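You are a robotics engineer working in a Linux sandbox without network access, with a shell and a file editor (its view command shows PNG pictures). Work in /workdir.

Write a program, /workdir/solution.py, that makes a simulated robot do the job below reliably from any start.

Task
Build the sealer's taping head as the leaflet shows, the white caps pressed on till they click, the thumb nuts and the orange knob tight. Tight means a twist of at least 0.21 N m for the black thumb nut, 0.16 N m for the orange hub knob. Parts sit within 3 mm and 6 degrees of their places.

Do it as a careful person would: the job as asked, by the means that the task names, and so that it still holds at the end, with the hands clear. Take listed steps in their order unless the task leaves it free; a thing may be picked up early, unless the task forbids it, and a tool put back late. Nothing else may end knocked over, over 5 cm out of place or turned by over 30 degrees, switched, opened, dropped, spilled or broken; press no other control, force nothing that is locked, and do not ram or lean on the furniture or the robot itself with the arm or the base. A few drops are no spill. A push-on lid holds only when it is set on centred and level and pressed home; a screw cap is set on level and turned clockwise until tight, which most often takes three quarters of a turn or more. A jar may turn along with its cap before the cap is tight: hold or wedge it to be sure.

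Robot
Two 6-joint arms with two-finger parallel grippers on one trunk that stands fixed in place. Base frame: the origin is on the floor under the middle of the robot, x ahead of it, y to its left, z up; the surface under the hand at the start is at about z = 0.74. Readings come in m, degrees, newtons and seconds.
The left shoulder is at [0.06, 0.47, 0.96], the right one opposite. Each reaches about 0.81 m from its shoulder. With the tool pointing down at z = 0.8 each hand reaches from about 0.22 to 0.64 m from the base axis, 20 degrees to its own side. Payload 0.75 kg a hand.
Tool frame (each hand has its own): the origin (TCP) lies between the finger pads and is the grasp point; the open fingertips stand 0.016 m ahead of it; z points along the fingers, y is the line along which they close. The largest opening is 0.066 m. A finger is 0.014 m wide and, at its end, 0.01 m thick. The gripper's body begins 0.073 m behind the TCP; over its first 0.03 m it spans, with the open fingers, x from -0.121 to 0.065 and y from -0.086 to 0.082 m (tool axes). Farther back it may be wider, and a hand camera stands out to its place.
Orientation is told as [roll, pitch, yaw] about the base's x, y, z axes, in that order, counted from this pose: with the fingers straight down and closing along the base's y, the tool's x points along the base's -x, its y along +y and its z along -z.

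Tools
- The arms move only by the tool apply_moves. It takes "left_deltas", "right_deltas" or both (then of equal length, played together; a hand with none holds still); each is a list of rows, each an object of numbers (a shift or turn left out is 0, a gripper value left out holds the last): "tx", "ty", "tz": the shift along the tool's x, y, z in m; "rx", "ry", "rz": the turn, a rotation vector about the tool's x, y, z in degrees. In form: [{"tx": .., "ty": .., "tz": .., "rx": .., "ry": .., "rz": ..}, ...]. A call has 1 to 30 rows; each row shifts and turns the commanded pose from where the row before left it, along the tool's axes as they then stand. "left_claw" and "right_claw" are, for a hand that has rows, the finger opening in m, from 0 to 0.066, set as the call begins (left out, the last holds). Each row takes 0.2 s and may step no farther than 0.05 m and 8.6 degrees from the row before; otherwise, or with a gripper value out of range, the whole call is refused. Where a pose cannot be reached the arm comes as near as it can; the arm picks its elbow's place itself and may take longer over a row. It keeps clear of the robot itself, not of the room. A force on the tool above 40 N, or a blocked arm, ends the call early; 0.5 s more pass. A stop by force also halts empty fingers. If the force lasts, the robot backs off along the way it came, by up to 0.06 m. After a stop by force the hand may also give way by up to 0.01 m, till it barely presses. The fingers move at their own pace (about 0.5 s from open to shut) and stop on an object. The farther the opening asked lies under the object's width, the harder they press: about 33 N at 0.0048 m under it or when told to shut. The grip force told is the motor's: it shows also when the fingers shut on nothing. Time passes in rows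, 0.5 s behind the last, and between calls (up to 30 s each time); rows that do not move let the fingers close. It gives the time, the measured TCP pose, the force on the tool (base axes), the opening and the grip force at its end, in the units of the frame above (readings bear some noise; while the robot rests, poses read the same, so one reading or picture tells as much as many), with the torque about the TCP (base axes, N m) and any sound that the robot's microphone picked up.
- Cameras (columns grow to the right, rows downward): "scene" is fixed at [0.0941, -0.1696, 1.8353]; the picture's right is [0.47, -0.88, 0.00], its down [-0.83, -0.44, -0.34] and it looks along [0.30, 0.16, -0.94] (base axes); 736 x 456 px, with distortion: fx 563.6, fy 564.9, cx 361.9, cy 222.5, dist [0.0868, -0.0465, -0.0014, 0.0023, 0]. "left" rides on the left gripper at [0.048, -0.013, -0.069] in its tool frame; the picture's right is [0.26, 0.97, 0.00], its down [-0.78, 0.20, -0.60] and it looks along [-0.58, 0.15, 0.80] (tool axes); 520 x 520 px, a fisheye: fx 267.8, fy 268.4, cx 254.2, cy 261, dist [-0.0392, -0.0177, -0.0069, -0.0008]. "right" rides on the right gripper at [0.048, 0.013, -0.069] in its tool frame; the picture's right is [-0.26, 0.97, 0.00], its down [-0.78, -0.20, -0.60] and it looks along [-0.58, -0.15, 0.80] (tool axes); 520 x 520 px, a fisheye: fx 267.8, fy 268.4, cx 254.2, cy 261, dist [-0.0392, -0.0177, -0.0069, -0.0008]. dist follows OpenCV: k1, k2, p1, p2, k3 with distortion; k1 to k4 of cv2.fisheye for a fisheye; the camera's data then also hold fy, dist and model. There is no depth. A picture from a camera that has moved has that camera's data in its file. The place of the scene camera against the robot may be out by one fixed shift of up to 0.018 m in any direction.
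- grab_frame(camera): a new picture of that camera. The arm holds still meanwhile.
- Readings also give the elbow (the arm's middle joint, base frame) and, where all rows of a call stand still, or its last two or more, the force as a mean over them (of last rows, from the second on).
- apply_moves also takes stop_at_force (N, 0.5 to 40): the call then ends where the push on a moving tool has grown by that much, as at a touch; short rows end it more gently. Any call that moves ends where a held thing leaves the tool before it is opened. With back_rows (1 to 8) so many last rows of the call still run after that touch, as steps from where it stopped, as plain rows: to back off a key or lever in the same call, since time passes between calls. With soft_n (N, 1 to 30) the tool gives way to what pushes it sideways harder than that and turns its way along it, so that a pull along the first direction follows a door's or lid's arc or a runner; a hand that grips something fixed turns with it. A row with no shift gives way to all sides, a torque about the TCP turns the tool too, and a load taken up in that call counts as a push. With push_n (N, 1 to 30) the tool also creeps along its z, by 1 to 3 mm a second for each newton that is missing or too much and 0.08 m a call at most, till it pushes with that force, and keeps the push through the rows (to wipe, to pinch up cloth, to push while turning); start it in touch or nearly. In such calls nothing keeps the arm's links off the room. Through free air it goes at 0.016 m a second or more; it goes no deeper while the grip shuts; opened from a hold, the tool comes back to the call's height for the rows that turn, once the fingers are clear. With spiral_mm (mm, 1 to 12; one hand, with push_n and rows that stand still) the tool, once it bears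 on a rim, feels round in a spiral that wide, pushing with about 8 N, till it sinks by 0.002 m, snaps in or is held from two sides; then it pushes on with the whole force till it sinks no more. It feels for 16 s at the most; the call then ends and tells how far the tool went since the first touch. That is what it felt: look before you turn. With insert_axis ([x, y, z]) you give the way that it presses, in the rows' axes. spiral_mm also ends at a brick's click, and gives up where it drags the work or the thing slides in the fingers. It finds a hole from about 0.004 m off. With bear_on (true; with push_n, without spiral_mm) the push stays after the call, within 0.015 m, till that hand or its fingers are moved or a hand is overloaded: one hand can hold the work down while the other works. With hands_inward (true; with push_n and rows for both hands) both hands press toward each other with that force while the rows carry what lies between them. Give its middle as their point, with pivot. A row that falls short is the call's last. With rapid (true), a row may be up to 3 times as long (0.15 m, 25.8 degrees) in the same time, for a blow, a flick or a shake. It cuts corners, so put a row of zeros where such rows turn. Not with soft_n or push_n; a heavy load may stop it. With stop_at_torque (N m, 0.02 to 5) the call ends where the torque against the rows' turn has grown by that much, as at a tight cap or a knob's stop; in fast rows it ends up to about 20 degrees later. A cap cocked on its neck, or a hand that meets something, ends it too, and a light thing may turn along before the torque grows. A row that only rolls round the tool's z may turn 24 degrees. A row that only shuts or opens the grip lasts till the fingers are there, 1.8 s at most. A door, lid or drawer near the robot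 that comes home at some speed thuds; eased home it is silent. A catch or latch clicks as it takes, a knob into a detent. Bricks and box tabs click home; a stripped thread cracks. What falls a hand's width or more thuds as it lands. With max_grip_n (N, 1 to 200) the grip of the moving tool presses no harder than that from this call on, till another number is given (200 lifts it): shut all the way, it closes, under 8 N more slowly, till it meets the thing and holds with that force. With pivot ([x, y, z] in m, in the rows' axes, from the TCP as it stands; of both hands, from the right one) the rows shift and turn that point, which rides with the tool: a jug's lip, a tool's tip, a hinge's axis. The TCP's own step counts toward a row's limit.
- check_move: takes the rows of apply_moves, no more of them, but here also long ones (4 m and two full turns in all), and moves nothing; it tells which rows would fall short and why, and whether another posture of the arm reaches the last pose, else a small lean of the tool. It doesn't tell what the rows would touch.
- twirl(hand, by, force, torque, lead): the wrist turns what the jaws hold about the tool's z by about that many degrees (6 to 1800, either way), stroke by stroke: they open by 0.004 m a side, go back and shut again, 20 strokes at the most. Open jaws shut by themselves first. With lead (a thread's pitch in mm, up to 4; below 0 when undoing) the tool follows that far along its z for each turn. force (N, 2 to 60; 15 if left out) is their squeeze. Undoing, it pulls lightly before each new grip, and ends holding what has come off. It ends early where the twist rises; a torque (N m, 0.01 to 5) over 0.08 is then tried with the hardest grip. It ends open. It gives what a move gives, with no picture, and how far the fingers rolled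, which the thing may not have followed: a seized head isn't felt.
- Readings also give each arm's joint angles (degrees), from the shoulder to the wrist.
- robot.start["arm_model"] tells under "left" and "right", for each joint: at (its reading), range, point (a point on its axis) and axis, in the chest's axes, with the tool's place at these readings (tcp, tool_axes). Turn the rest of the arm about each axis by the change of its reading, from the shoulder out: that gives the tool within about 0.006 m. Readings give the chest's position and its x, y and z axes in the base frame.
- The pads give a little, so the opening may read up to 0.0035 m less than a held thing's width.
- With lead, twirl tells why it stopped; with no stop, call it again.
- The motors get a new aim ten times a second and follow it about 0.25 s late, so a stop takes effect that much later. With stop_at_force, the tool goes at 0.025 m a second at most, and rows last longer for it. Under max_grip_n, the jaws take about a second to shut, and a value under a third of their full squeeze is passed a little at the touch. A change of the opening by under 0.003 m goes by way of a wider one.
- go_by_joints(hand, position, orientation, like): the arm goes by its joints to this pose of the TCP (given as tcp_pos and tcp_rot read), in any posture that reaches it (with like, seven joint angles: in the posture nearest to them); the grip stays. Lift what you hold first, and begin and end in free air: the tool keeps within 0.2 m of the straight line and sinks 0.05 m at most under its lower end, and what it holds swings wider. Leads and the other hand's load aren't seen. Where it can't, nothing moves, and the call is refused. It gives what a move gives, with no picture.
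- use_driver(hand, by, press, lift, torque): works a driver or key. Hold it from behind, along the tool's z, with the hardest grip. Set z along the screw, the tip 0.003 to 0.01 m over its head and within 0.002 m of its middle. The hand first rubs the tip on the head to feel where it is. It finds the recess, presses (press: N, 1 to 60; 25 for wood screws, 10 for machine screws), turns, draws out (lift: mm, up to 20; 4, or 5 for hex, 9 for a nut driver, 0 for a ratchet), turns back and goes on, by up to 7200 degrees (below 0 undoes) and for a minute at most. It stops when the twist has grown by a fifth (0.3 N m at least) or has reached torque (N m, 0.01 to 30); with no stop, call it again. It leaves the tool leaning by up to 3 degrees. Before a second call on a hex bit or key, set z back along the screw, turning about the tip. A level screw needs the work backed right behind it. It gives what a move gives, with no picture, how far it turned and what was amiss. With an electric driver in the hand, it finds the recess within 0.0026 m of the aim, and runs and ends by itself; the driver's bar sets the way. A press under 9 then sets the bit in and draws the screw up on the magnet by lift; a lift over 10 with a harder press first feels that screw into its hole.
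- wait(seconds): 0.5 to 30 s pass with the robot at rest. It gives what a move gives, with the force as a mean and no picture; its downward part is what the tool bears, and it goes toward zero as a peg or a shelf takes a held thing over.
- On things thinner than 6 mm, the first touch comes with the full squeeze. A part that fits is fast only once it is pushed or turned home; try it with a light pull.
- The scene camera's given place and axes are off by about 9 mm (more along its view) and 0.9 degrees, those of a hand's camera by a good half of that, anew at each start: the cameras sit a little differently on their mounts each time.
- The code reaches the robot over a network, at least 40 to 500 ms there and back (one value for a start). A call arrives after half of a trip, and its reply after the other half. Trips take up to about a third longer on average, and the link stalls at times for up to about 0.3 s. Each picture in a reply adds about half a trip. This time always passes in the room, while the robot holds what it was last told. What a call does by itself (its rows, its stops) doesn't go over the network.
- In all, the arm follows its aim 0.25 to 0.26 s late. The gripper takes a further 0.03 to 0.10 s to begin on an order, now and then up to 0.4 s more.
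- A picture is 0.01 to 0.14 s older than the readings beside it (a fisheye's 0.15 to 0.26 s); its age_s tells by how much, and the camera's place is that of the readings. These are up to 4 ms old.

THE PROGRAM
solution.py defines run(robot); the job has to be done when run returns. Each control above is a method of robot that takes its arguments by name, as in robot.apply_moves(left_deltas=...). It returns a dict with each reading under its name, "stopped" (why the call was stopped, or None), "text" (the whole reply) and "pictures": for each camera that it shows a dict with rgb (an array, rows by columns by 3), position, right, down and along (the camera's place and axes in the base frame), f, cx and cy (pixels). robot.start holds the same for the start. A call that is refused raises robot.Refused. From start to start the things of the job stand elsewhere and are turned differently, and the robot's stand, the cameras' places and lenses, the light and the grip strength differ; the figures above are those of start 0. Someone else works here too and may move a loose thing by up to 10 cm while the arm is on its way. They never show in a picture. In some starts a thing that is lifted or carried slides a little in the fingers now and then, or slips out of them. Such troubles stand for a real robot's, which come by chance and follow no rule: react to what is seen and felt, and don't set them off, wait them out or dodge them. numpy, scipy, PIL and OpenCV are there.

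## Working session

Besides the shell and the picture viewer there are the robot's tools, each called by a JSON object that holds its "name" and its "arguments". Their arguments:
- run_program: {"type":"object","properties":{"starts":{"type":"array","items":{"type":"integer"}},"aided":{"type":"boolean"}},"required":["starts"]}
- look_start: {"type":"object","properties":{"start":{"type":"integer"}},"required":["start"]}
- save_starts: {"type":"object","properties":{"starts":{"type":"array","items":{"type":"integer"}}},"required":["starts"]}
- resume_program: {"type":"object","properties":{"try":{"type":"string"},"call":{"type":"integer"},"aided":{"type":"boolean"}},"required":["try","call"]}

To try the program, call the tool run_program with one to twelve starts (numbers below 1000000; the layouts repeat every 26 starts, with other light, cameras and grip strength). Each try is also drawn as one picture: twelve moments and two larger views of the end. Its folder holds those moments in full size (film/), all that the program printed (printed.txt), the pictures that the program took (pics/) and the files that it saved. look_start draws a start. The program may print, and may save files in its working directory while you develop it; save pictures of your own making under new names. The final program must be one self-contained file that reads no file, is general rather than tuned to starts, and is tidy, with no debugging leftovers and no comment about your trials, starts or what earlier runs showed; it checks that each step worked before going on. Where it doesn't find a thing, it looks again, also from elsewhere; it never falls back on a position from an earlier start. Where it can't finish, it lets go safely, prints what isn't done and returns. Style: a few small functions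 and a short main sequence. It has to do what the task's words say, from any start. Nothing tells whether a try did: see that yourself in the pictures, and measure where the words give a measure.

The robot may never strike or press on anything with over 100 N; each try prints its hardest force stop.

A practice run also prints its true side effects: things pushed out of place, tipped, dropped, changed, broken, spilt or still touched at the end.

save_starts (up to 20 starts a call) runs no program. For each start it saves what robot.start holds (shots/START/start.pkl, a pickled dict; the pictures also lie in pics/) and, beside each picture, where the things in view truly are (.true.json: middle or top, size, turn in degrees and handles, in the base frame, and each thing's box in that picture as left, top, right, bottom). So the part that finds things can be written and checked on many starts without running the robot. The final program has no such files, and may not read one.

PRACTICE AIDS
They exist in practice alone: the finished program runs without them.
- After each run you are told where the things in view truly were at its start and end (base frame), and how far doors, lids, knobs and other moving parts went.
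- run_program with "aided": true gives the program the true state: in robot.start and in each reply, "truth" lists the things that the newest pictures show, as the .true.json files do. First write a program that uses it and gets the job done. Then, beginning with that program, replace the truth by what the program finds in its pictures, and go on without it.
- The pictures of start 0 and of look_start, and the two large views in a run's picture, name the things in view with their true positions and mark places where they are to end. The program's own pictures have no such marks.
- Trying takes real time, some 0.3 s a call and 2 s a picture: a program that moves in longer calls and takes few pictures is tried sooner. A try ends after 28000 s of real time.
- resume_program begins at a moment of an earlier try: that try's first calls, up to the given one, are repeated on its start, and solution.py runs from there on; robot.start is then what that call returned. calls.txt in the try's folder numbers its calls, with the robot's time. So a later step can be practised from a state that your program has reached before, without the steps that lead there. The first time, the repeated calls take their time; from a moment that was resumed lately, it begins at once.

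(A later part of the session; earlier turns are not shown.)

```bash
cd /workdir && cat src/d_hand.py src/e_kinematics.py src/f_find.py
```

```text
# ---------------------------------------------------------------- the hand, in tool axes

def line(a, b, n):
    return np.linspace(a, b, n, dtype=float)


def cage(*levels):
    """Points on the edges of a tapering box, whose levels are (z, x from, x to, y from, y to)."""
    rings = np.array([[(x0, y0, z), (x1, y0, z), (x1, y1, z), (x0, y1, z)] for z, x0, x1, y0, y1 in levels], float)
    return np.vstack([line(rings, np.roll(rings, 1, 1), 5).reshape(-1, 3), line(rings[1:], rings[:-1], 5).reshape(-1, 3)])


FINGER = [cage((16.3, -1.5, 8.5, 0, 1.5), (-35, -19, 19, 4.5, 23)),
          cage((-35, -19, 19, 4.5, 23), (-42, -22, 27, 5, 25), (-54, -26, 28, 6, 27), (-73, -26, 22, 6, 27))]
FINGER_EDGES = [line((-2.3, .2, 13.9), (-22.6, 5.55, -45), 30), line((8.9, 2.2, 14.2), (18.5, 22, -32.4), 30),
                line((.5, 0, 16.3), (6.5, 0, 16.3), 5)]


def both_fingers(points, gap):
    return [(points + (0, gap / 2, 0)) * (1, side, 1) for side in (1, -1)]


def finger_edges(eye, gap):
    """Points on the outline of the open fingers, with outward normals."""
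    points, normals = [], []
    for edge in FINGER_EDGES:
        for run, inner in zip(both_fingers(edge, gap), both_fingers(np.array((2, 5, -12)), gap)):
            normal = unit(np.cross(run - eye, run[-1] - run[0]))
            points.append(run)
            normals.append(normal * np.sign(((run - inner) * normal).sum(1))[:, None])
    return np.vstack(points), np.vstack(normals)


def true_mount(view, told, gap):
    """The camera's true pose on the tool, found from where it sees the open fingers."""
    view.T, black = told, COLOURS['black'][view.code]
    points, normals = finger_edges(view.eye, gap)
    shift, steps = np.zeros(3), np.indices((11, 11, 11)).reshape(3, -1).T - 5
    for size in (3, 1):
        shifts = shift + size * steps
        inside, outside = (view.at(black, view.pixels(points + side * size * normals - shifts[:, None]))
                           for side in (-.7, .7))
        shift = shifts[np.argsort((outside - inside).mean(1))[:5]].mean(0)
    start = pose(shift) @ told

    def look(motion, span):
        view.T = inv(motion) @ start
        points, normals = finger_edges(view.eye, gap)
        found = trace(view, points, normals, np.full(len(points), 'black'), np.full(len(points), True), span)
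        return found._replace(points=put(motion, points))

    return inv(align(look, pose(start[:3, 3]), (5, 5, 5, .2, .2, .2), 10)[0]) @ start


def blank_hand(view, tool, gap, only_front=False):
    """Masks the fingers in a view; only their front faces hide what is held between them."""
    parts = [part[part[:, 0] > 8] if only_front else part for part in FINGER]
    view.blank([put(tool, points) for part in parts for points in both_fingers(part, gap)], 3)


# ---------------------------------------------------------------- the arms' geometry

SHOULDER = {'left': np.array((60., 470, 960)), 'right': np.array((60., -470, 960))}
UPPER_ARM, FOREARM, HAND = np.array((60., 0, 300)), 300, 199.8
DOWN = np.diag((-1., 1, -1))


def poses(places, rots):
    places, rots = np.asarray(places), np.asarray(rots)
    T = np.zeros(np.broadcast_shapes(places.shape[:-1], rots.shape[:-2]) + (4, 4))
    T[..., :3, :3], T[..., :3, 3], T[..., 3, 3] = rots, places, 1
    return T


def about(axis, degrees):
    """Turns about one of the axes 0, 1, 2, for any array of angles."""
    angle, i, j = np.radians(degrees), (axis + 1) % 3, (axis + 2) % 3
    rots = np.zeros(np.shape(angle) + (3, 3))
    rots[..., axis, axis], rots[..., i, i], rots[..., j, j] = 1, np.cos(angle), np.cos(angle)
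    rots[..., j, i], rots[..., i, j] = np.sin(angle), -np.sin(angle)
    return rots


def links_of(side, q):
    """The places and axes of the six joints, and the tool's pose."""
    rot, axes = np.eye(3), []
    for k, axis in enumerate((2, 1, 1, 2, 1, 2)):
        rot = rot @ about(axis, q[..., k])
        axes.append(rot[..., axis])
        if k == 1:
            elbow = SHOULDER[side] + rot @ UPPER_ARM
    wrist = elbow + FOREARM * axes[3]
    places = np.stack(np.broadcast_arrays(SHOULDER[side], SHOULDER[side], elbow, wrist, wrist, wrist), -2)
    return places, np.stack(axes, -2), poses(wrist + HAND * axes[5], rot)


def tool_of(side, q):
    return links_of(side, q)[2]


def joints_of(side, T):
    """The joint angles for tool poses, elbow up."""
    wrist = T[..., :3, 3] - HAND * T[..., :3, 2] - SHOULDER[side]
    upper, crank = length(UPPER_ARM), np.arctan2(UPPER_ARM[0], UPPER_ARM[2])
    bend = np.arccos(np.clip((length(wrist) ** 2 - upper ** 2 - FOREARM ** 2) / (2 * upper * FOREARM), -1, 1))
    lean = np.arctan2(length(wrist[..., :2]), wrist[..., 2])
    lean = lean - np.arctan2(FOREARM * np.sin(bend), upper + FOREARM * np.cos(bend))
    waist = np.arctan2(wrist[..., 1], wrist[..., 0])
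    M = np.swapaxes(about(2, np.degrees(waist)) @ about(1, np.degrees(lean + bend)), -1, -2) @ T[..., :3, :3]
    return np.degrees(np.stack([waist, lean - crank, bend + crank, np.arctan2(M[..., 1, 2], M[..., 0, 2]),
                                np.arccos(np.clip(M[..., 2, 2], -1, 1)), np.arctan2(M[..., 2, 1], -M[..., 2, 0])], -1))


class Model:
    """How an arm's true geometry differs from its readings, learnt from pictures of the base plate.

    The 18 errors are the joints' offsets, the base's shift and turn, and the camera's shift and turn."""
    SPREAD = np.diag((.3, .4, .3, 2.5, 2, 2.2, 1.5, 1.2, 1, .2, .35, .15, .6, .6, .6, .3, .3, .06))
    SPREAD[(0, 7, 6), (3, 3, 4)] = -.78, -2, 6.6

    def __init__(self, side, mount):
        self.side, self.first_mount, self.errors, self.sightings = side, mount, np.zeros(18), []

    @property
    def base(self):
        return pose(SHOULDER[self.side] + self.errors[6:9], spin(self.errors[9:12])) @ pose(-SHOULDER[self.side])

    @property
    def mount(self):
        return self.first_mount @ pose(self.errors[12:15], spin(self.errors[15:]))

    def tool(self, q):
        return self.base @ tool_of(self.side, q + self.errors[:6])

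    def joints(self, T):
        return joints_of(self.side, inv(self.base) @ T) - self.errors[:6]

    def add_sighting(self, q, camera_on_plate, information):
        doubt = np.linalg.inv(information) + np.diag(np.repeat((.3, .05), 3) ** 2)
        self.sightings.append((q, camera_on_plate, np.linalg.cholesky(np.linalg.inv(doubt)).T))

    def misfit(self, scaled_errors, plate_pose):
        self.errors = self.SPREAD @ scaled_errors
        q, cameras, weights = map(np.array, zip(*self.sightings))
        seen, expected = plate_pose @ cameras, self.tool(q) @ self.mount
        miss = np.c_[(seen - expected)[:, :3, 3], spin_of(seen[:, :3, :3] @ np.swapaxes(expected[:, :3, :3], 1, 2))]
        miss = np.einsum('nij,nj->ni', weights, miss)
        return np.r_[scaled_errors, (miss / (1 + length(miss)[:, None] ** 2 / 25) ** .25).ravel()]


def calibrate(models, plate, plate_known=True):
    """Fits the arms' errors, and the plate's place unless that is known, to all sightings."""
    start = plate.T

    def misfit(x):
        plate.T = start if plate_known else start @ pose((*10 * x[:2], 0), turn('z', x[2]))
        return np.concatenate([x[:3] / 20] + [model.misfit(part, plate.T)
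                                              for model, part in zip(models, x[3:].reshape(-1, 18))])

    first = np.concatenate([np.zeros(3)] + [np.linalg.solve(Model.SPREAD, model.errors) for model in models])
    misfit(least_squares(misfit, first, method='lm', max_nfev=8 * len(first), ftol=1e-4).x)


# ---------------------------------------------------------------- finding things

def plate_guesses(view):
    """Poses at which a yellow slab of the plate's size might lie on the table."""
    points = grid(np.arange(100, 750, 8), np.arange(-450, 450, 8), [TABLE + 16])[:, :, 0]
    pixels = view.pixels(points)
    yellow = (COLOURS['yellow'][view.at(view.code, pixels)] - .35) * view.at(view.clear, pixels)
    for yaw in (0, -12, 12, -24, 24):
        local = grid(np.arange(-160, 161, 8), np.arange(-160, 161, 8)) @ turn('z', yaw)[:2, :2]
        score = cv2.filter2D(yellow.astype(np.float32), -1, (abs(local) < (55, 150)).all(-1).astype(np.float32))
        score[(abs(points[..., :2] - (430, 0)) > (160, 220)).any(-1)] = 0
        yield pose(points.reshape(-1, 3)[score.argmax()] - (0, 0, 16), turn('z', yaw))


def first_sight_of_plate(view):
    """The plate as this view, whose pose is only roughly known, puts it; the view's pose is corrected to match."""
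    start, best = view.T, (0, None, view.T)
    for guess in plate_guesses(view):
        view.T, plate = start, Thing('plate', guess)
        fit_things([plate], [view], [], (20, 20, 6, 2, 2, 6), 40)
        fit_things([plate], [view], [], (10, 10, 6, 2, 2, 3), 20)
        level = pose((*plate.T[:2, 3], TABLE), turn('z', spin_of(plate.T[:3, :3])[2]))
        best = max(best, (support([plate], [view], [])[0], level, level @ inv(plate.T) @ start), key=lambda b: b[0])
    view.T = best[2]
    return Thing('plate', best[1]) if best[0] > .3 else None


UPRIGHT, LYING, UPTURNED = (turn('y', angle) for angle in (0, 90, 180))
CYLINDER = [(UPRIGHT, [0]), (LYING, range(0, 180, 12))]
ONE_SIDED = [(UPRIGHT, [0]), (UPTURNED, [0]), (LYING, range(0, 360, 20))]
ANY_YAW = [(UPRIGHT, range(0, 360, 4))]
# For each kind: how many there are, and the ways it can rest with the yaws at which each looks different.
STOCK = {
    'board': (1, ANY_YAW), 'leaflet': (1, [(turn('y', -62), range(-30, 31, 2))]), 'cover': (1, ANY_YAW),
    'roll': (1, [(UPRIGHT, [0])]), 'hub': (1, [(UPRIGHT, range(0, 120, 10))]),
    'black arm': (1, ANY_YAW), 'blue arm': (1, ANY_YAW),
    'link': (1, [(UPRIGHT, range(0, 180, 2))]), 'rack': (1, []),
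    'red roller': (1, CYLINDER), 'black roller': (1, CYLINDER), 'brass roller': (1, CYLINDER), 
    'knob': (1, [(UPRIGHT, range(0, 60, 10)), (UPTURNED, range(0, 60, 10)), (LYING, range(0, 360, 20))]),
    'white roller': (2, CYLINDER), 'nut': (3, ONE_SIDED), 'cap': (2, ONE_SIDED), 'tube': (3, CYLINDER)}
FURNITURE = ('plate', 'board', 'leaflet', 'rack')
LEVELS = np.array((TABLE, TABLE + 10, TABLE + 16))


class Volume:
    """For each cell of a box and each colour, the share of the views that see this colour there."""
    CELL, LOW, HIGH = 3, np.array((190, -790, TABLE + 2)), np.array((860, 790, TABLE + 80))
    CHANNELS = ['green', 'brass', 'red', 'orange', 'blue', 'wood', 'brown', 'black', 'white', 'grey']
    ALIKE = {'yellow': ['brass'], 'steel': ['grey', 'white'], 'grey': ['grey', 'white'], 'white': ['white', 'grey'],
             'bush': ['white', 'grey'], 'core': ['wood'], 'ruddy': ['red', 'orange'], 'hole': []}

    def __init__(self, views, on_table=None):
        self.cells = grid(*(np.arange(a, b, self.CELL) for a, b in zip(self.LOW, self.HIGH)))
        self.shares = np.zeros(self.cells.shape[:3] + (len(self.CHANNELS),), np.uint8)
        self.unseen = np.zeros(self.cells.shape[:3], np.uint8)
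        table = np.stack([COLOURS[c] * 255 for c in self.CHANNELS], 1).astype(np.uint8)
        for k in range(0, len(self.cells), 16):
            cells = self.cells[k:k + 16]
            total, weights = np.zeros(self.shares[k:k + 16].shape, np.float32), np.zeros(cells.shape[:3], np.float32)
            for view in views:
                near = (length(cells[:, :, 0] - view.eye) < 480) & (view.at(view.clear, view.pixels(cells[:, :, 0])) > 0)
                pixels = view.pixels(cells[near])
                weight = view.at(view.clear, pixels) * np.float32(300 / length(cells[near] - view.eye)) ** 2
                weights[near] += weight
                total[near] += table[view.at(view.code, pixels)] * weight[..., None]
            self.shares[k:k + 16] = total / (weights[..., None] + .2)
            self.unseen[k:k + 16] = 255 * .2 / (weights + .2)
        if on_table is None:
            green = cv2.erode(np.uint8(self.shares[:, :, 0, 0] > 150), np.ones((5, 5)))
            on_table = cv2.dilate(cv2.fillConvexPoly(0 * green, cv2.convexHull(cv2.findNonZero(green)), 1), np.ones((3, 3)))
        self.on_table, self.open = on_table, self.shares * cv2.dilate(on_table, np.ones((9, 9)))[..., None, None]

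    def holds(self, thing):
        """Whether the thing is over the table."""
        cell = np.clip((thing.centre - self.LOW)[:2] / self.CELL, 0, np.array(self.on_table.shape) - 1).astype(int)
        return thing.kind == 'leaflet' or self.on_table[tuple(cell)]

    def channels(self, colour):
        return [self.CHANNELS.index(c) for c in self.ALIKE.get(colour, [colour])]

    def explain(self, thing):
        """Takes a thing's own colours out of the cells above and below it."""
        if thing.kind == 'leaflet':
            local = put(inv(thing.T), self.cells[:, :, 0])
            self.open[(abs(local[..., 1]) < 225) & (local[..., 2] < 15)] = 0
        for solid, frame in zip(thing.shape.solids, thing.shape.frames):
            ring = outline(solid._replace(r=solid.r + 3), 2)[0]
            points = put(thing.T @ frame, [(*p, z) for p in ring for z in (solid.z0, solid.z1)])
            hull = cv2.convexHull(np.rint((points - self.LOW)[:, 1::-1] / self.CELL).astype(np.int32))
            under = cv2.fillConvexPoly(0 * self.on_table, hull, 1) > 0
            haze = points[:, 2].max() + (20 if 'grey' in self.ALIKE.get(solid.colour, '') else 200)
            for channel in self.channels(solid.colour):
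                self.open[under, :int((haze - self.LOW[2]) / self.CELL), channel] = 0

    def guesses(self, kind, rest, yaws, count):
        """Scores and poses at which the colours inside a thing of this kind fit and those round it do not."""
        shape, found = SHAPES[kind], []
        channel = self.channels(shape.solids[0].colour)[0]
        fresh, seen = np.pad(self.open[..., channel], 1), np.pad(self.shares[..., channel] + self.unseen, 1, 'edge')

        def share(volume, cells, offsets):
            index = np.clip(cells[:, None] + np.rint(offsets / self.CELL).astype(int) + 1, 1, np.array(volume.shape) - 1)
            return volume[index[..., 0], index[..., 1], index[..., 2]].mean(1) / 255

        lowest = (shape.rims[:, :3] @ rest[2]).min()
        inside, outside = shape.probes(rest)
        first = inside[inside[:, 2].argmax()]
        anchors = np.argwhere(self.open[..., channel] > 110)
        feet = self.LOW[2] + self.CELL * anchors[:, 2] - first[2] + lowest
        anchors = anchors[abs(feet[:, None] - LEVELS[:1 if kind in FURNITURE else 3]).min(1) <= 1.5]
        for yaw in yaws:
            rot, cells = turn('z', yaw), anchors
            for probes, keep in ((8, 300 + 6000 // len(yaws)), (80, 20 + 1000 // len(yaws))):
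                score = share(fresh, cells, (inside[:probes] - first) @ rot.T)
                score -= .8 * share(seen, cells, (outside[:probes] - first) @ rot.T)
                best = np.argsort(-score)[:keep]
                cells, score = cells[best], score[best]
            found += zip(score, poses(self.LOW + self.CELL * cells - rot @ first, rot @ rest))
        found = sorted((f for f in found if f[0] > .15), key=lambda f: -f[0])
        places = np.array([T for _, T in found]).reshape(-1, 4, 4)
        centres, axes = places[:, :3] @ (*shape.centre, 1), places[:, :3, 0 if shape.radius > 55 else 2]
        left, chosen = np.arange(len(found)), []
        while len(left) and len(chosen) < count:
            chosen.append(left[0])
            left = left[(length(centres[left] - centres[left[0]]) > 12) | (axes[left] @ axes[left[0]] < .7)]
        return [found[k] for k in chosen]


def views_of(thing, views, count=5):
    """The views that show the thing largest."""
    points = put(thing.T, thing.shape.rims[::4, :3])
    worth = [view.at(view.clear, view.pixels(points)).mean() / length(thing.centre - view.eye) ** 2 for view in views]
    return [views[k] for k in np.argsort(worth)[::-1][:count] if worth[k] > 0] or views[:1]


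def settle(thing, views, scene):
    """Fits a thing freely, and takes it to rest level on a known surface if that fits the views about as well."""
    lean = min(10, 500 / thing.shape.radius)
    fit_things([thing], views, scene, (5, 5, 5, lean, lean, 8), 10 if thing.shape.radius < 70 else 20)
    free, thing.support, thing.level = thing.T, support([thing], views, scene)[0], False
    axis = free[:3, 2]
    level = np.array((0, 0, np.sign(axis[2]))) if abs(axis[2]) > .7 else unit(axis * (1, 1, 0))
    T = pose(thing.centre, spin(np.degrees(np.cross(axis, level))) @ free[:3, :3]) @ pose(-thing.shape.centre)
    drop = LEVELS - put(T, thing.shape.rims[:, :3])[:, 2].min()
    if abs(drop).min() < 4 and axis @ level > .96 and thing.support > .15:
        thing.T = pose((0, 0, drop[abs(drop).argmin()])) @ T
        fit_things([thing], views, scene, (2, 2, .5, .1, .1, 3), 3)
        flat = support([thing], views, scene)[0]
        thing.level = flat > .88 * thing.support
        thing.T, thing.support = (thing.T, flat) if thing.level else (free, thing.support)


def intrudes(thing, others):
    """Whether the thing reaches into the table or into one of the others."""
    points = put(thing.T, thing.shape.skin[::len(thing.shape.skin) // 150])
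    return points[:, 2].min() < TABLE - 2.5 - thing.shape.radius / 30 or any(
        np.mean(other.shape.distance(put(inv(other.T), points)) < -2) > .06
        or (other.kind == thing.kind and length(other.centre - thing.centre) < 12) for other in others)


def rack_guesses(views, scene):
    """The rack is mostly hidden by the cover, but the link lies across its rails."""
    places = [pose((*put(link.T, (x, y, 0))[:2], TABLE), turn('z', spin_of(link.T[:3, :3])[2] + yaw))
              for link in scene if link.kind == 'link'
              for x in (-10, 0, 10) for y in range(-80, 81, 20) for yaw in (-6, 0, 6)]
    racks = [Thing('rack', T) for T in places]
    return sorted(racks, key=lambda rack: -support([rack], views_of(rack, views, 3), scene, 6)[0])[:6]


def find(kind, count, volume, views, scene):
    """The things of this kind, up to count of them, that the views bear out."""
    queue, tried, found = list(enumerate(rack_guesses(views, scene))) if kind == 'rack' else [], [], []
    for rest in STOCK[kind][1]:
        things = [(score, Thing(kind, T)) for score, T in volume.guesses(kind, *rest, 60 if kind == 'tube' else 6 * count)]
        by_edges = sorted(things, key=lambda entry: -support([entry[1]], views_of(entry[1], views, 3), [], 4)[0])
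        things = dict.fromkeys(thing for pair in zip(things, by_edges) for _, thing in pair)
        queue += zip(range(8 * count), things)
    for rank, thing in sorted(queue, key=lambda entry: entry[0]):
        if rank > 2 * count and sum(thing.support > (.3 if kind in ('board', 'leaflet') else .42) for thing in found) == count:
            break
        seen_in = views_of(thing, views, 5 if thing.shape.radius < 100 else 8)
        settle(thing, seen_in, scene)
        shifts = (0, -7, 7) if .2 < thing.support < .42 and abs(thing.T[2, 2]) < .3 and kind != 'leaflet' else (0,)
        for shift in shifts[1:]:
            tried.append(Thing(kind, thing.T @ pose((0, 0, shift))))
            settle(tried[-1], seen_in, scene)
        tried = [t for t in tried + [thing] if t.support > .22]
        found = []
        for thing in sorted(tried, key=lambda t: -t.support):
            if len(found) < count and volume.holds(thing) and not intrudes(thing, scene + found):
                found.append(thing)
    return found


def take_stock(views, scene, on_table=None):
    """Adds to the scene all that it lacks and the views show; gives the map of the table top."""
    volume = Volume(views, on_table)
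    for thing in scene:
        volume.explain(thing)
    for kind, (count, _) in STOCK.items():
        count -= sum(thing.kind == kind for thing in scene)
        for thing in find(kind, count, volume, views, scene) if count else ():
            scene.append(thing)
            volume.explain(thing)
    return volume.on_table
```

```bash
cd /workdir && cat src/g_plan.py src/h_arm.py
```

```text
# ---------------------------------------------------------------- planning

def raised(T, height):
    return pose((0, 0, height)) @ T


def box(x, y, z, step):
    """Points on the faces of a box with these ranges."""
    points = grid(*(np.linspace(a, b, int(np.ceil((b - a) / step)) + 1) for a, b in (x, y, z))).reshape(-1, 3)
    return points[((points == points.min(0)) | (points == points.max(0))).any(1)]


BODY = np.vstack([box((-30, 25), (-80, 80), (-110, -73), 13), box((-121, -30), (-26, 26), (-130, -85), 14),
                  box((25, 65), (-24, 24), (-84, -64), 11), box((-33, 33), (-33, 33), (-230, -110), 22)])
FINGER_HULL = np.vstack([
    box((np.interp(z, (-54, -35, 0, 16), (-26, -19, -7, -6)), np.interp(z, (-54, -35, 0, 16), (28, 19, 12, 9))),
        (0, np.interp(z, (-54, -35, 0), (27, 23, 10))), (z, z), 5.1 if z > -20 else 9)
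    for z in (16.3, 11, 5, -1, -8, -16, -25, -35, -48, -62)])


def finger_points(gap):
    return np.vstack(both_fingers(FINGER_HULL, gap))


class Terrain:
    """Height maps of the things on the table, widened by several margins."""
    CELL, LOW, SIZE = 2, (60, -900), (470, 900)

    def __init__(self, things):
        self.heights = self.drawn(things)
        self.for_fingers = self.widened(self.heights, (2, 1), (4, 2), (6, 2))
        self.for_body = self.widened(self.heights, (6, 3), (10, 7), (16, 15))

    def cells(self, points):
        row, column = (np.clip((points[..., k] - self.LOW[k]) / self.CELL, 0, self.SIZE[k] - 1).astype(np.int32) for k in (0, 1))
        return row * self.SIZE[1] + column

    def drawn(self, things):
        heights = np.full(self.SIZE, TABLE, np.float32)
        for thing in things:
            points = put(thing.T, thing.shape.skin).astype(np.float32)
            np.maximum.at(heights.ravel(), self.cells(points), points[:, 2])
        return heights

    def widened(self, heights, *margins):
        discs = (cv2.getStructuringElement(cv2.MORPH_ELLIPSE, (2 * wide // self.CELL + 1,) * 2) for wide, _ in margins)
        return [cv2.dilate(heights, disc) + high for disc, (_, high) in zip(discs, margins)]

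    def depths(self, tools, points, *maps):
        """For each stack of maps, each tool pose and each map, how deep the tool's points reach into it."""
        tools = tools.astype(np.float32)
        points = tools[:, :3, :3] @ points.T.astype(np.float32) + tools[:, :3, 3:]
        cells = self.cells(np.swapaxes(points, 1, 2))
        return [np.stack([(layer.take(cells) - points[:, 2]).max(1) for layer in stack], 1) for stack in maps]

    def squeeze(self, maps, itself, tools, points):
        """A cost for each tool pose: none if it keeps the widest margin, infinite if not even the narrowest."""
        depth = np.maximum(*self.depths(tools, points, maps, [itself]))
        return np.array((np.inf, 1, .3, 0))[(depth <= 0).sum(1)]

    def lift(self, tools, points):
        """How far each tool pose has to rise for its points to pass well over everything."""
        return self.depths(tools, points, self.for_body[-1:])[0][:, 0]


# How a kind is held: its width, the places (x, y, z) with how far ahead of the TCP each lies and a cost, the turns
# of the hand about the thing's axis, its greatest slant to that axis, and whether it may be put down at any yaw.
Hold = namedtuple('Hold', 'width places spins slant round')
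ALL_ROUND, PAD_X, SIDE_ROOM = range(0, 360, 15), 2, np.array((3.5, 6, 9))


def cylinder_hold(width, top):
    return Hold(width, [(0, 0, top - down, ahead, cost) for down, ahead, cost in (
        (18, 0, 0), (10, 0, .15), (2, 0, .5), (14, 6, .3), (14, 10, .5), (14, 13, .8), (5, 11, 1.2))], ALL_ROUND, 80, True)


def head_hold(width, middle):
    return Hold(width, [(0, 0, middle + up, ahead, cost) for up, ahead, cost in (
        (0, 6, 0), (0, 9, .15), (0, 12, .5), (2, 12, .8), (-2, 12, .8), (2, 14, 1.3), (-2, 14, 1.3))], ALL_ROUND, 180, True)


ARM_HOLD = Hold(21.8, [(0, 0, 46, 0, 0), (0, 0, 38, 0, .3)], ALL_ROUND, 60, False)
HOLDS = {
    'black arm': ARM_HOLD, 'blue arm': ARM_HOLD,
    'link': Hold(17.8, [(x, 0, 4.4, ahead, abs(x) / 60 + ahead / 20) for x in range(-50, 51, 10) for ahead in (5, 9, 12)],
                 (0, 180), 50, False),
    'cover': Hold(21.8, [(10, 0, 24, 0, 0), (10, 0, 24, 4, .3)], ALL_ROUND, 50, False),
    'roll': Hold(24, [(0, side * 46, z, 0, cost) for side in (1, -1) for z, cost in ((38, 0), (43, .3), (47, .8))],
                 ALL_ROUND, 50, True),
    'hub': Hold(21.8, [(0, 0, 56, 8, 0), (0, 0, 56, 11, .3)], ALL_ROUND, 60, True),
    'red roller': cylinder_hold(48, 50), 'black roller': cylinder_hold(48, 50), 'brass roller': cylinder_hold(27.6, 53),
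    'white roller': cylinder_hold(23.8, 54), 'tube': cylinder_hold(15.8, 60),
    'knob': head_hold(35.2, 13), 'nut': head_hold(27.2, 11), 'cap': head_hold(17.8, 6.5)}


SCREWS = ('nut', 'knob')


def grasps_of(kind):
    """Tool poses in the thing's frame, and their costs, by way of holding and by spin."""
    hold, ways = HOLDS[kind], []
    spins = np.array(hold.spins)
    awkward = {'knob': 3 * (spins % 60 != 30)}.get(kind, 1.5 * ('arm' in kind) * abs(np.cos(np.radians(spins))) ** 2)
    spins = poses((0, 0, 0), about(2, spins))
    for *place, ahead, cost in hold.places:
        for slant in range(-hold.slant, hold.slant + 1, 5):
            tool = pose((0, 0, 0), turn('y', -slant) @ DOWN) @ pose((-PAD_X * (kind not in SCREWS), 0, -ahead))
            ways.append((spins @ pose(place) @ tool if hold.round else pose(place) @ spins @ tool, cost + awkward))
    return tuple(map(np.array, zip(*ways)))


LIMITS = np.array([(-120, 120), (-90, 69), (34, 170), (-110, 110), (12, 120), (-168, 168)])


def strain(q):
    """A cost for each posture that grows near the joints' limits and is infinite beyond them."""
    room = np.minimum(q - LIMITS[:, 0], LIMITS[:, 1] - q)
    return np.where(room.min(-1) < 0, np.inf, .7 * (ramp(room, 18, 0) ** 2).sum(-1))


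def grasp_costs(arms, terrain, thing, tools, lift, side_room, wanted=True):
    """For each arm and tool pose round the thing, the cost of coming down to it, and how wide to open."""
    tilt, skew = np.degrees(np.arccos(np.clip(-tools[..., 2, 2], -1, 1))), abs(tools[..., 2, 1])
    cost = np.where((tilt < 85) & (skew < .3) & wanted, (tilt / 45) ** 2 + 3 * skew, np.inf)
    cost, opening = np.broadcast_to(cost, (len(arms), *tilt.shape)).copy(), np.zeros(tilt.shape)
    for arm, costs in zip(arms, cost):
        for height, weight in ((0, 1), (lift, .25)):
            possible = np.isfinite(costs)
            costs[possible] += weight * strain(arm.model.joints(raised(tools[possible], height)))
    itself, gaps = terrain.drawn([thing]), HOLDS[thing.kind].width + 2 * side_room
    possible = np.isfinite(cost).any(0)
    cost[:, possible] += terrain.squeeze(terrain.for_body, itself + 3, tools[possible], BODY)
    possible = np.isfinite(cost).any(0)
    fingers = [terrain.squeeze(terrain.for_fingers, itself, tools[possible], finger_points(gap)) for gap in gaps]
    fingers = np.maximum.accumulate(fingers) + (gaps[-1] - gaps[:, None]) / 18
    cost[:, possible] += fingers.min(0)
    opening[possible] = gaps[fingers.argmin(0)]
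    return cost, opening


def resting(kind, spot, rot):
    """The pose, turned by rot, in which a thing touches the table at the spot."""
    shape = SHAPES[kind]
    return pose((*spot - (rot @ shape.centre)[:2], TABLE - (shape.rims[:, :3] @ rot[2]).min()), rot)


def free_spots(terrain, on_table, room):
    """Places on the table, well apart, with room round them and near both arms."""
    cells = grid(*(np.arange(n) * Terrain.CELL + low for n, low in zip(Terrain.SIZE, Terrain.LOW)))
    index = np.clip((cells - Volume.LOW[:2]) / Volume.CELL, 0, np.array(on_table.shape) - 1).astype(int)
    bare, on_table = np.uint8(terrain.heights < TABLE + 1), on_table[index[..., 0], index[..., 1]]
    free, edge = (Terrain.CELL * cv2.distanceTransform(mask, cv2.DIST_L2, 3) for mask in (bare, on_table))
    far, spots = np.maximum(*(length(cells - shoulder[:2]) for shoulder in SHOULDER.values())), []
    for spacing, weight, least in ((70, 4, 8), (40, 1, 5)):
        worth = np.where((free > room + least) & (edge > room + 25), weight * np.minimum(free - room, 45) - far, -np.inf)
        for _ in range(6):
            spots += [cells.reshape(-1, 2)[worth.argmax()]] * int(np.isfinite(worth.max()))
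            worth[length(cells - cells.reshape(-1, 2)[worth.argmax()]) < spacing] = -np.inf
    return spots


def equivalents(thing):
    """The poses that describe the thing as it lies; those of a round thing have their y axis level."""
    T, centre = thing.T, pose(thing.shape.centre)
    if HOLDS[thing.kind].round and abs(T[2, 2]) < .95 and thing.kind != 'knob':
        T = T @ pose(rot=turn('z', np.degrees(np.arctan2(T[2, 1], T[2, 0]))))
    flip = turn('z', 180) if thing.kind == 'link' else UPTURNED if STOCK[thing.kind][1] is CYLINDER else None
    return [T] if flip is None else [T, T @ centre @ pose(rot=flip) @ inv(centre)]


def sweeps(cost):
    """For grasp costs by spin, how many degrees the hand can turn clockwise from each spin."""
    free = np.cumprod([np.roll(np.isfinite(cost), k, -1) for k in range(17)], 0)
    return ALL_ROUND.step * free[1:].sum(0)


# One pick and place: the thing's pose as picked, the tool's pose in its frame, and its pose as put down.
Move = namedtuple('Move', 'cost arm thing source grasp opening target final')


def plan_move(arms, terrain, spots, thing, goal, entry, shuffle=0):
    """The first move of the cheapest way to bring the thing to the goal, by way of one of the spots where need be.

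    Entry is how far the thing slides down a post there; it may be let go a little before it is down."""
    kind, hold = thing.kind, HOLDS[thing.kind]
    grasps, hold_costs = grasps_of(kind)
    hold_costs = hold_costs + shuffle * np.random.random(hold_costs.shape)

    def taking(T, wanted=True):
        cost, opening = grasp_costs(arms, terrain, Thing(kind, T), T @ grasps, 30, SIDE_ROOM, wanted)
        return cost + hold_costs, opening

    def leaving(T, lift, extra, wanted=True, screwing=False):
        cost = grasp_costs(arms, terrain, Thing(kind, T), T @ grasps, lift, SIDE_ROOM[:1], wanted)[0] + extra
        if screwing:
            cost += np.where(sweeps(cost) < 45, np.inf, 180 / np.maximum(sweeps(cost), 45) - .75)
        return (cost.min(2, keepdims=True), cost.argmin(2)) if hold.round else (cost, None)

    def cheapest(source, cost, opening, target, final, onward, spins):
        arm, way, k = index = np.unravel_index(np.argmin(cost + onward), cost.shape)
        yaw = 0 if spins is None else hold.spins[spins[arm, way]] - hold.spins[k]
        return Move((cost + onward)[index], arms[arm], thing, source, grasps[way, k], opening[way, k],
                    target @ pose(rot=turn('z', yaw)), final)

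    def best():
        return min((cheapest(*source, *end) for source in sources for end in ends), key=lambda move: move.cost)

    sources, screwing = [(T, *taking(T)) for T in equivalents(thing)], entry > 0 and kind in SCREWS
    at_hand = np.isfinite([source[1] for source in sources]).any((0, 3) if hold.round else 0)
    at_hand = at_hand[..., None] if hold.round else at_hand
    ends = [(raised(goal, drop), True, *leaving(raised(goal, drop), entry + 25 - drop, drop / 12, screwing=screwing))
            for drop in (0, 12, 24) if drop <= max(entry - 15, 0)]
    *_, last = levels = stopovers(thing)
    for stops in levels:
        onward = np.min([end[2] for end in ends], 0)
        if best().cost < max(onward.min() + 2.5, 4) < np.inf:
            break
        for spot in spots:
            for rest, ways in stops:
                remainder = (taking(resting(kind, spot, rest), np.isfinite(onward))[0] + onward).min() + 2
                for rot, drop, cost in ways if np.isfinite(remainder) else ():
                    target = raised(resting(kind, spot, rot), drop)
                    ends.append((target, False, *leaving(target, 20, remainder + cost, at_hand | (stops is not last))))
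    return best()


def stopovers(thing):
    """Ways to put a thing down and take it anew; later lists lead to earlier ones.

    Each is its turn at rest, with the turns and heights at which it may be let go for that and their costs."""
    yaws = [turn('z', yaw) for yaw in range(0, 360, 30)]
    if not HOLDS[thing.kind].round:
        return [[(yaw, [(yaw, 0, 0)]) for yaw in yaws]]
    stops = [[(UPRIGHT, [(UPRIGHT, 0, 0)])]]
    if HOLDS[thing.kind].slant == 180 and thing.T[2, 2] < .9:
        stops.append([(UPRIGHT, [(yaw @ turn('y', 20), 2, 1) for yaw in yaws])])
        stops.append([(yaw @ LYING, [(yaw @ turn('y', 100), 1, 0), (yaw @ turn('y', 107), 3, 1)]) for yaw in yaws])
    return stops


# ---------------------------------------------------------------- moving an arm

class Mishap(Exception):
    """A step went wrong and has to be done over."""


class Unfinished(Exception):
    """The job cannot be carried on."""


def friction(side, q):
    """By how much each joint comes to rest beyond its aim after moving up (first row) and after moving down."""
    places, _, tool = links_of(side, q)
    wrist, tip = (length((p - SHOULDER[side])[:2]) / 100 for p in (places[3], tool[:3, 3]))
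    return np.array([(-.14, .21 * wrist - .7, -.1, -.2, -.12, -.2), (.14, .25 * wrist + .32 * tip - .23, .68, .2, .33, .2)])


def within_reach(side, T):
    """The pose, drawn level toward the shoulder if the arm is too short for it."""
    wrist = put(T, (0, 0, -HAND)) - SHOULDER[side]
    excess = length(wrist[:2]) - np.sqrt(595 ** 2 - wrist[2] ** 2)
    return pose((*-max(excess, 0) * unit(wrist[:2]), 0)) @ T


def between(a, b, step):
    """Poses on the straight way from a to b, at most step mm or step / 5 degrees apart."""
    shift, twist = (b - a)[:3, 3], spin_of(b[:3, :3] @ a[:3, :3].T)
    parts = np.linspace(0, 1, int(max(length(shift), 5 * length(twist)) / step) + 2)[1:, None]
    return poses(a[:3, 3] + parts * shift, spin(parts * twist) @ a[:3, :3])


class Arm:
    """An arm with its hand and camera. It is told true poses and makes up for its errors and its joints' friction."""
    LEAST_STEP = np.array((.03, .12, .05, .05, .05, .05))

    def __init__(self, robot, side, readings):
        self.robot, self.side, self.readings = robot, side, readings
        view = View(robot.start['pictures'][side])
        self.gain, self.told_mount = view.gain, inv(self.read) @ view.T
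        self.model, self.fix = Model(side, true_mount(view, self.told_mount, self.gap)), np.eye(4)
        self.held, self.grip, self.bias, self.landing = None, None, np.zeros((2, 6)), None
        self.home = pose((300, 560 * np.sign(SHOULDER[side][1]), 1020), DOWN)
        self.call('go_by_joints', hand=side, position=list(self.home[:3, 3] / 1000), orientation=[0, 0, 0])
        self.aim = joints_of(side, self.home)

    @property
    def read(self):
        return pose(1000 * np.array(self.readings[self.side + '_tcp_pos']),
                    turn('xyz', self.readings[self.side + '_tcp_rot']) @ DOWN)

    @property
    def gap(self):
        return 1000 * self.readings[self.side + '_finger_gap']

    @property
    def q(self):
        return joints_of(self.side, self.read)

    @property
    def tool(self):
        return self.fix @ self.model.tool(self.q)

    def joints(self, T):
        return self.model.joints(inv(self.fix) @ T)

    def call(self, name, **arguments):
        try:
            self.readings.update(getattr(self.robot, name)(**arguments))
        except self.robot.Refused as refusal:
            raise Mishap(f'the robot refused a move: {refusal}') from refusal

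    def look(self):
        self.call('grab_frame', camera=self.side)
        view = View(self.readings['pictures'][self.side], self.gain)
        self.gain, view.q = view.gain, joints_of(self.side, view.T @ inv(self.told_mount))
        view.T = self.fix @ self.model.tool(view.q) @ self.model.mount
        blank_hand(view, view.T @ inv(self.model.mount), self.gap)
        return view

    def check_grip(self, view):
        """Measures how the held thing sits between the fingers."""
        thing, tool = self.held, view.T @ inv(self.model.mount)
        thing.T, pads = tool @ self.grip, tool @ pose((PAD_X, 0, 8))
        slips = [pose((x, 0, z), turn('y', angle)) for x, z in ((0, 0), (3, 0), (-3, 0), (0, 4), (0, 9)) for angle in (0, 6, -6, 14, -14)]
        blank_hand(view, tool, self.gap, only_front=True)
        thing.support = search_fit([thing], [view], [], (1.5, .5, 1.5, 1, 3, 2), pads, slips[1:])
        blank_hand(view, tool, self.gap)
        self.grip = inv(tool) @ thing.T

    def send(self, aims, still, gap=None, **options):
        """Has the motors aim at one set of joint angles after the other; tells whether they got to the end."""
        rows, claw = [], {} if gap is None else {self.side + '_claw': float(np.clip(gap, 0, 66)) / 1000}
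        for aim in aims:
            last, path = tool_of(self.side, self.aim), between(*tool_of(self.side, np.array((self.aim, aim))), 41)
            for T in path:
                step, last, self.aim = inv(last) @ T, T, aim
                rows.append(dict(zip(('tx', 'ty', 'tz', 'rx', 'ry', 'rz'), (*step[:3, 3] / 1000, *spin_of(step[:3, :3])))))
        rows += [{}] * still
        for first in range(0, len(rows), 30):
            self.call('apply_moves', **{self.side + '_deltas': rows[first:first + 30]}, **claw, **options)
            if self.readings['stopped']:
                self.aim = self.q - friction(self.side, self.q).mean(0)
                return False
        return True

    def follow(self, path, free=True, still=3, **options):
        """Goes through the poses. In free air it learns from where it ends; in touch it tells whether it got there."""
        last, aims, way = self.q, [self.aim], np.full(6, -1)
        postures = self.joints(np.array(path))
        if postures[:, 2].min() < 26:
            raise Mishap('a place is out of reach')
        for q in postures:
            moves = abs(q - last) > self.LEAST_STEP
            lag, way = np.where(q > last, *friction(self.side, q) + self.bias), np.where(moves, q < last, way)
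            if moves[1] and abs(last - lag - aims[-1])[1] > 1:
                aims.append(np.where(np.arange(6) == 1, last - lag, aims[-1]))
            aims.append(np.where(moves, q - lag, aims[-1]))
            last = np.where(moves, q, last)
        arrived = self.send(aims[1:], still, **options)
        self.landing = way, self.q - last
        if free and not arrived:
            raise Mishap(self.readings['stopped'])
        if free and still:
            self.learn()
        return arrived

    def learn(self):
        """Takes how the last move landed to heart: a small miss is friction, a large one an error in the aim."""
        way, miss = self.landing
        lost = abs(miss) > 1
        self.bias += .6 * (way == np.arange(2)[:, None]) * miss * ~lost
        self.aim, self.bias = self.aim + self.bias.mean(0) + miss * lost, self.bias - self.bias.mean(0)

    def slide(self, T, step=12, **options):
        return self.follow(between(self.tool, T, step), **options)

    def rise(self, height):
        self.slide(within_reach(self.side, raised(self.tool, height)))

    def descend(self, T):
        """Comes down to a pose in short, slow moves; tells whether the way was free."""
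        for stage in between(self.tool, T, 14):
            if not self.slide(stage, 5, free=False, still=2) or (self.tool - stage)[2, 3] > 3.5:
                return False
            self.learn()
        return True

    def settle(self, T, tolerance, point=(0, 0, 0), tries=3):
        """Corrects the pose till a point that rides with the tool is within the tolerance, sideways."""
        for _ in range(tries):
            miss, twist = put(self.tool, point) - put(T, point), spin_of(self.tool[:3, :3] @ T[:3, :3].T)
            if length(miss * (1, 1, .4)) < tolerance and length(twist) < .3 + tolerance / 2:
                break
            self.slide(T)

    def press(self, force, rows=2, **options):
        """Pushes straight down with a force."""
        down = -(self.tool[2, :3])
        if self.send([], rows, push_n=force, insert_axis=[float(v) for v in down], **options):
            self.aim = self.q

    def outline(self, gap):
        """The points of the hand and of what it holds, in tool axes."""
        held = [put(self.grip, self.held.shape.skin[::7])] if self.held else []
        return np.vstack([BODY, finger_points(gap), finger_points(self.gap), *held])

    def travel(self, T, terrain, gap=None):
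        """Goes to a pose: straight up, over all that stands in the way, and straight down."""
        start, end = self.tool, within_reach(self.side, T)
        ends = self.joints(np.array((start, end)))
        path = self.fix @ self.model.tool(np.linspace(*ends, 60))
        height = (path[:, 2, 3] + terrain.lift(path, self.outline(gap or self.gap))).max()
        path[:, 2, 3] = np.maximum(path[:, 2, 3], height)
        corners = [start, *(within_reach(self.side, P) for P in path), end]
        across, strides = [corners[1]], 0
        for a, b in zip(corners[1:-2], corners[2:-1]):
            strides += max(length((b - a)[:3, 3]) / 30, length(spin_of(b[:3, :3] @ a[:3, :3].T)) / 6)
            if strides > .8 or b is corners[-2]:
                across, strides = across + [b], 0
        up, down = ([within_reach(self.side, P) for P in between(raised(E, top[2, 3] - E[2, 3]), E, 18)]
                    for E, top in ((start, path[0]), (end, path[-1])))
        if gap is not None and len(up) > 1:
            self.follow([*up[-2::-1], across[0]], still=0)
            up = []
        self.follow([*up[-2::-1], across[0], *across, across[-1], *down], still=5, gap=gap)

    def set_gap(self, gap, **options):
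        self.send([], 2, gap, **options)
```

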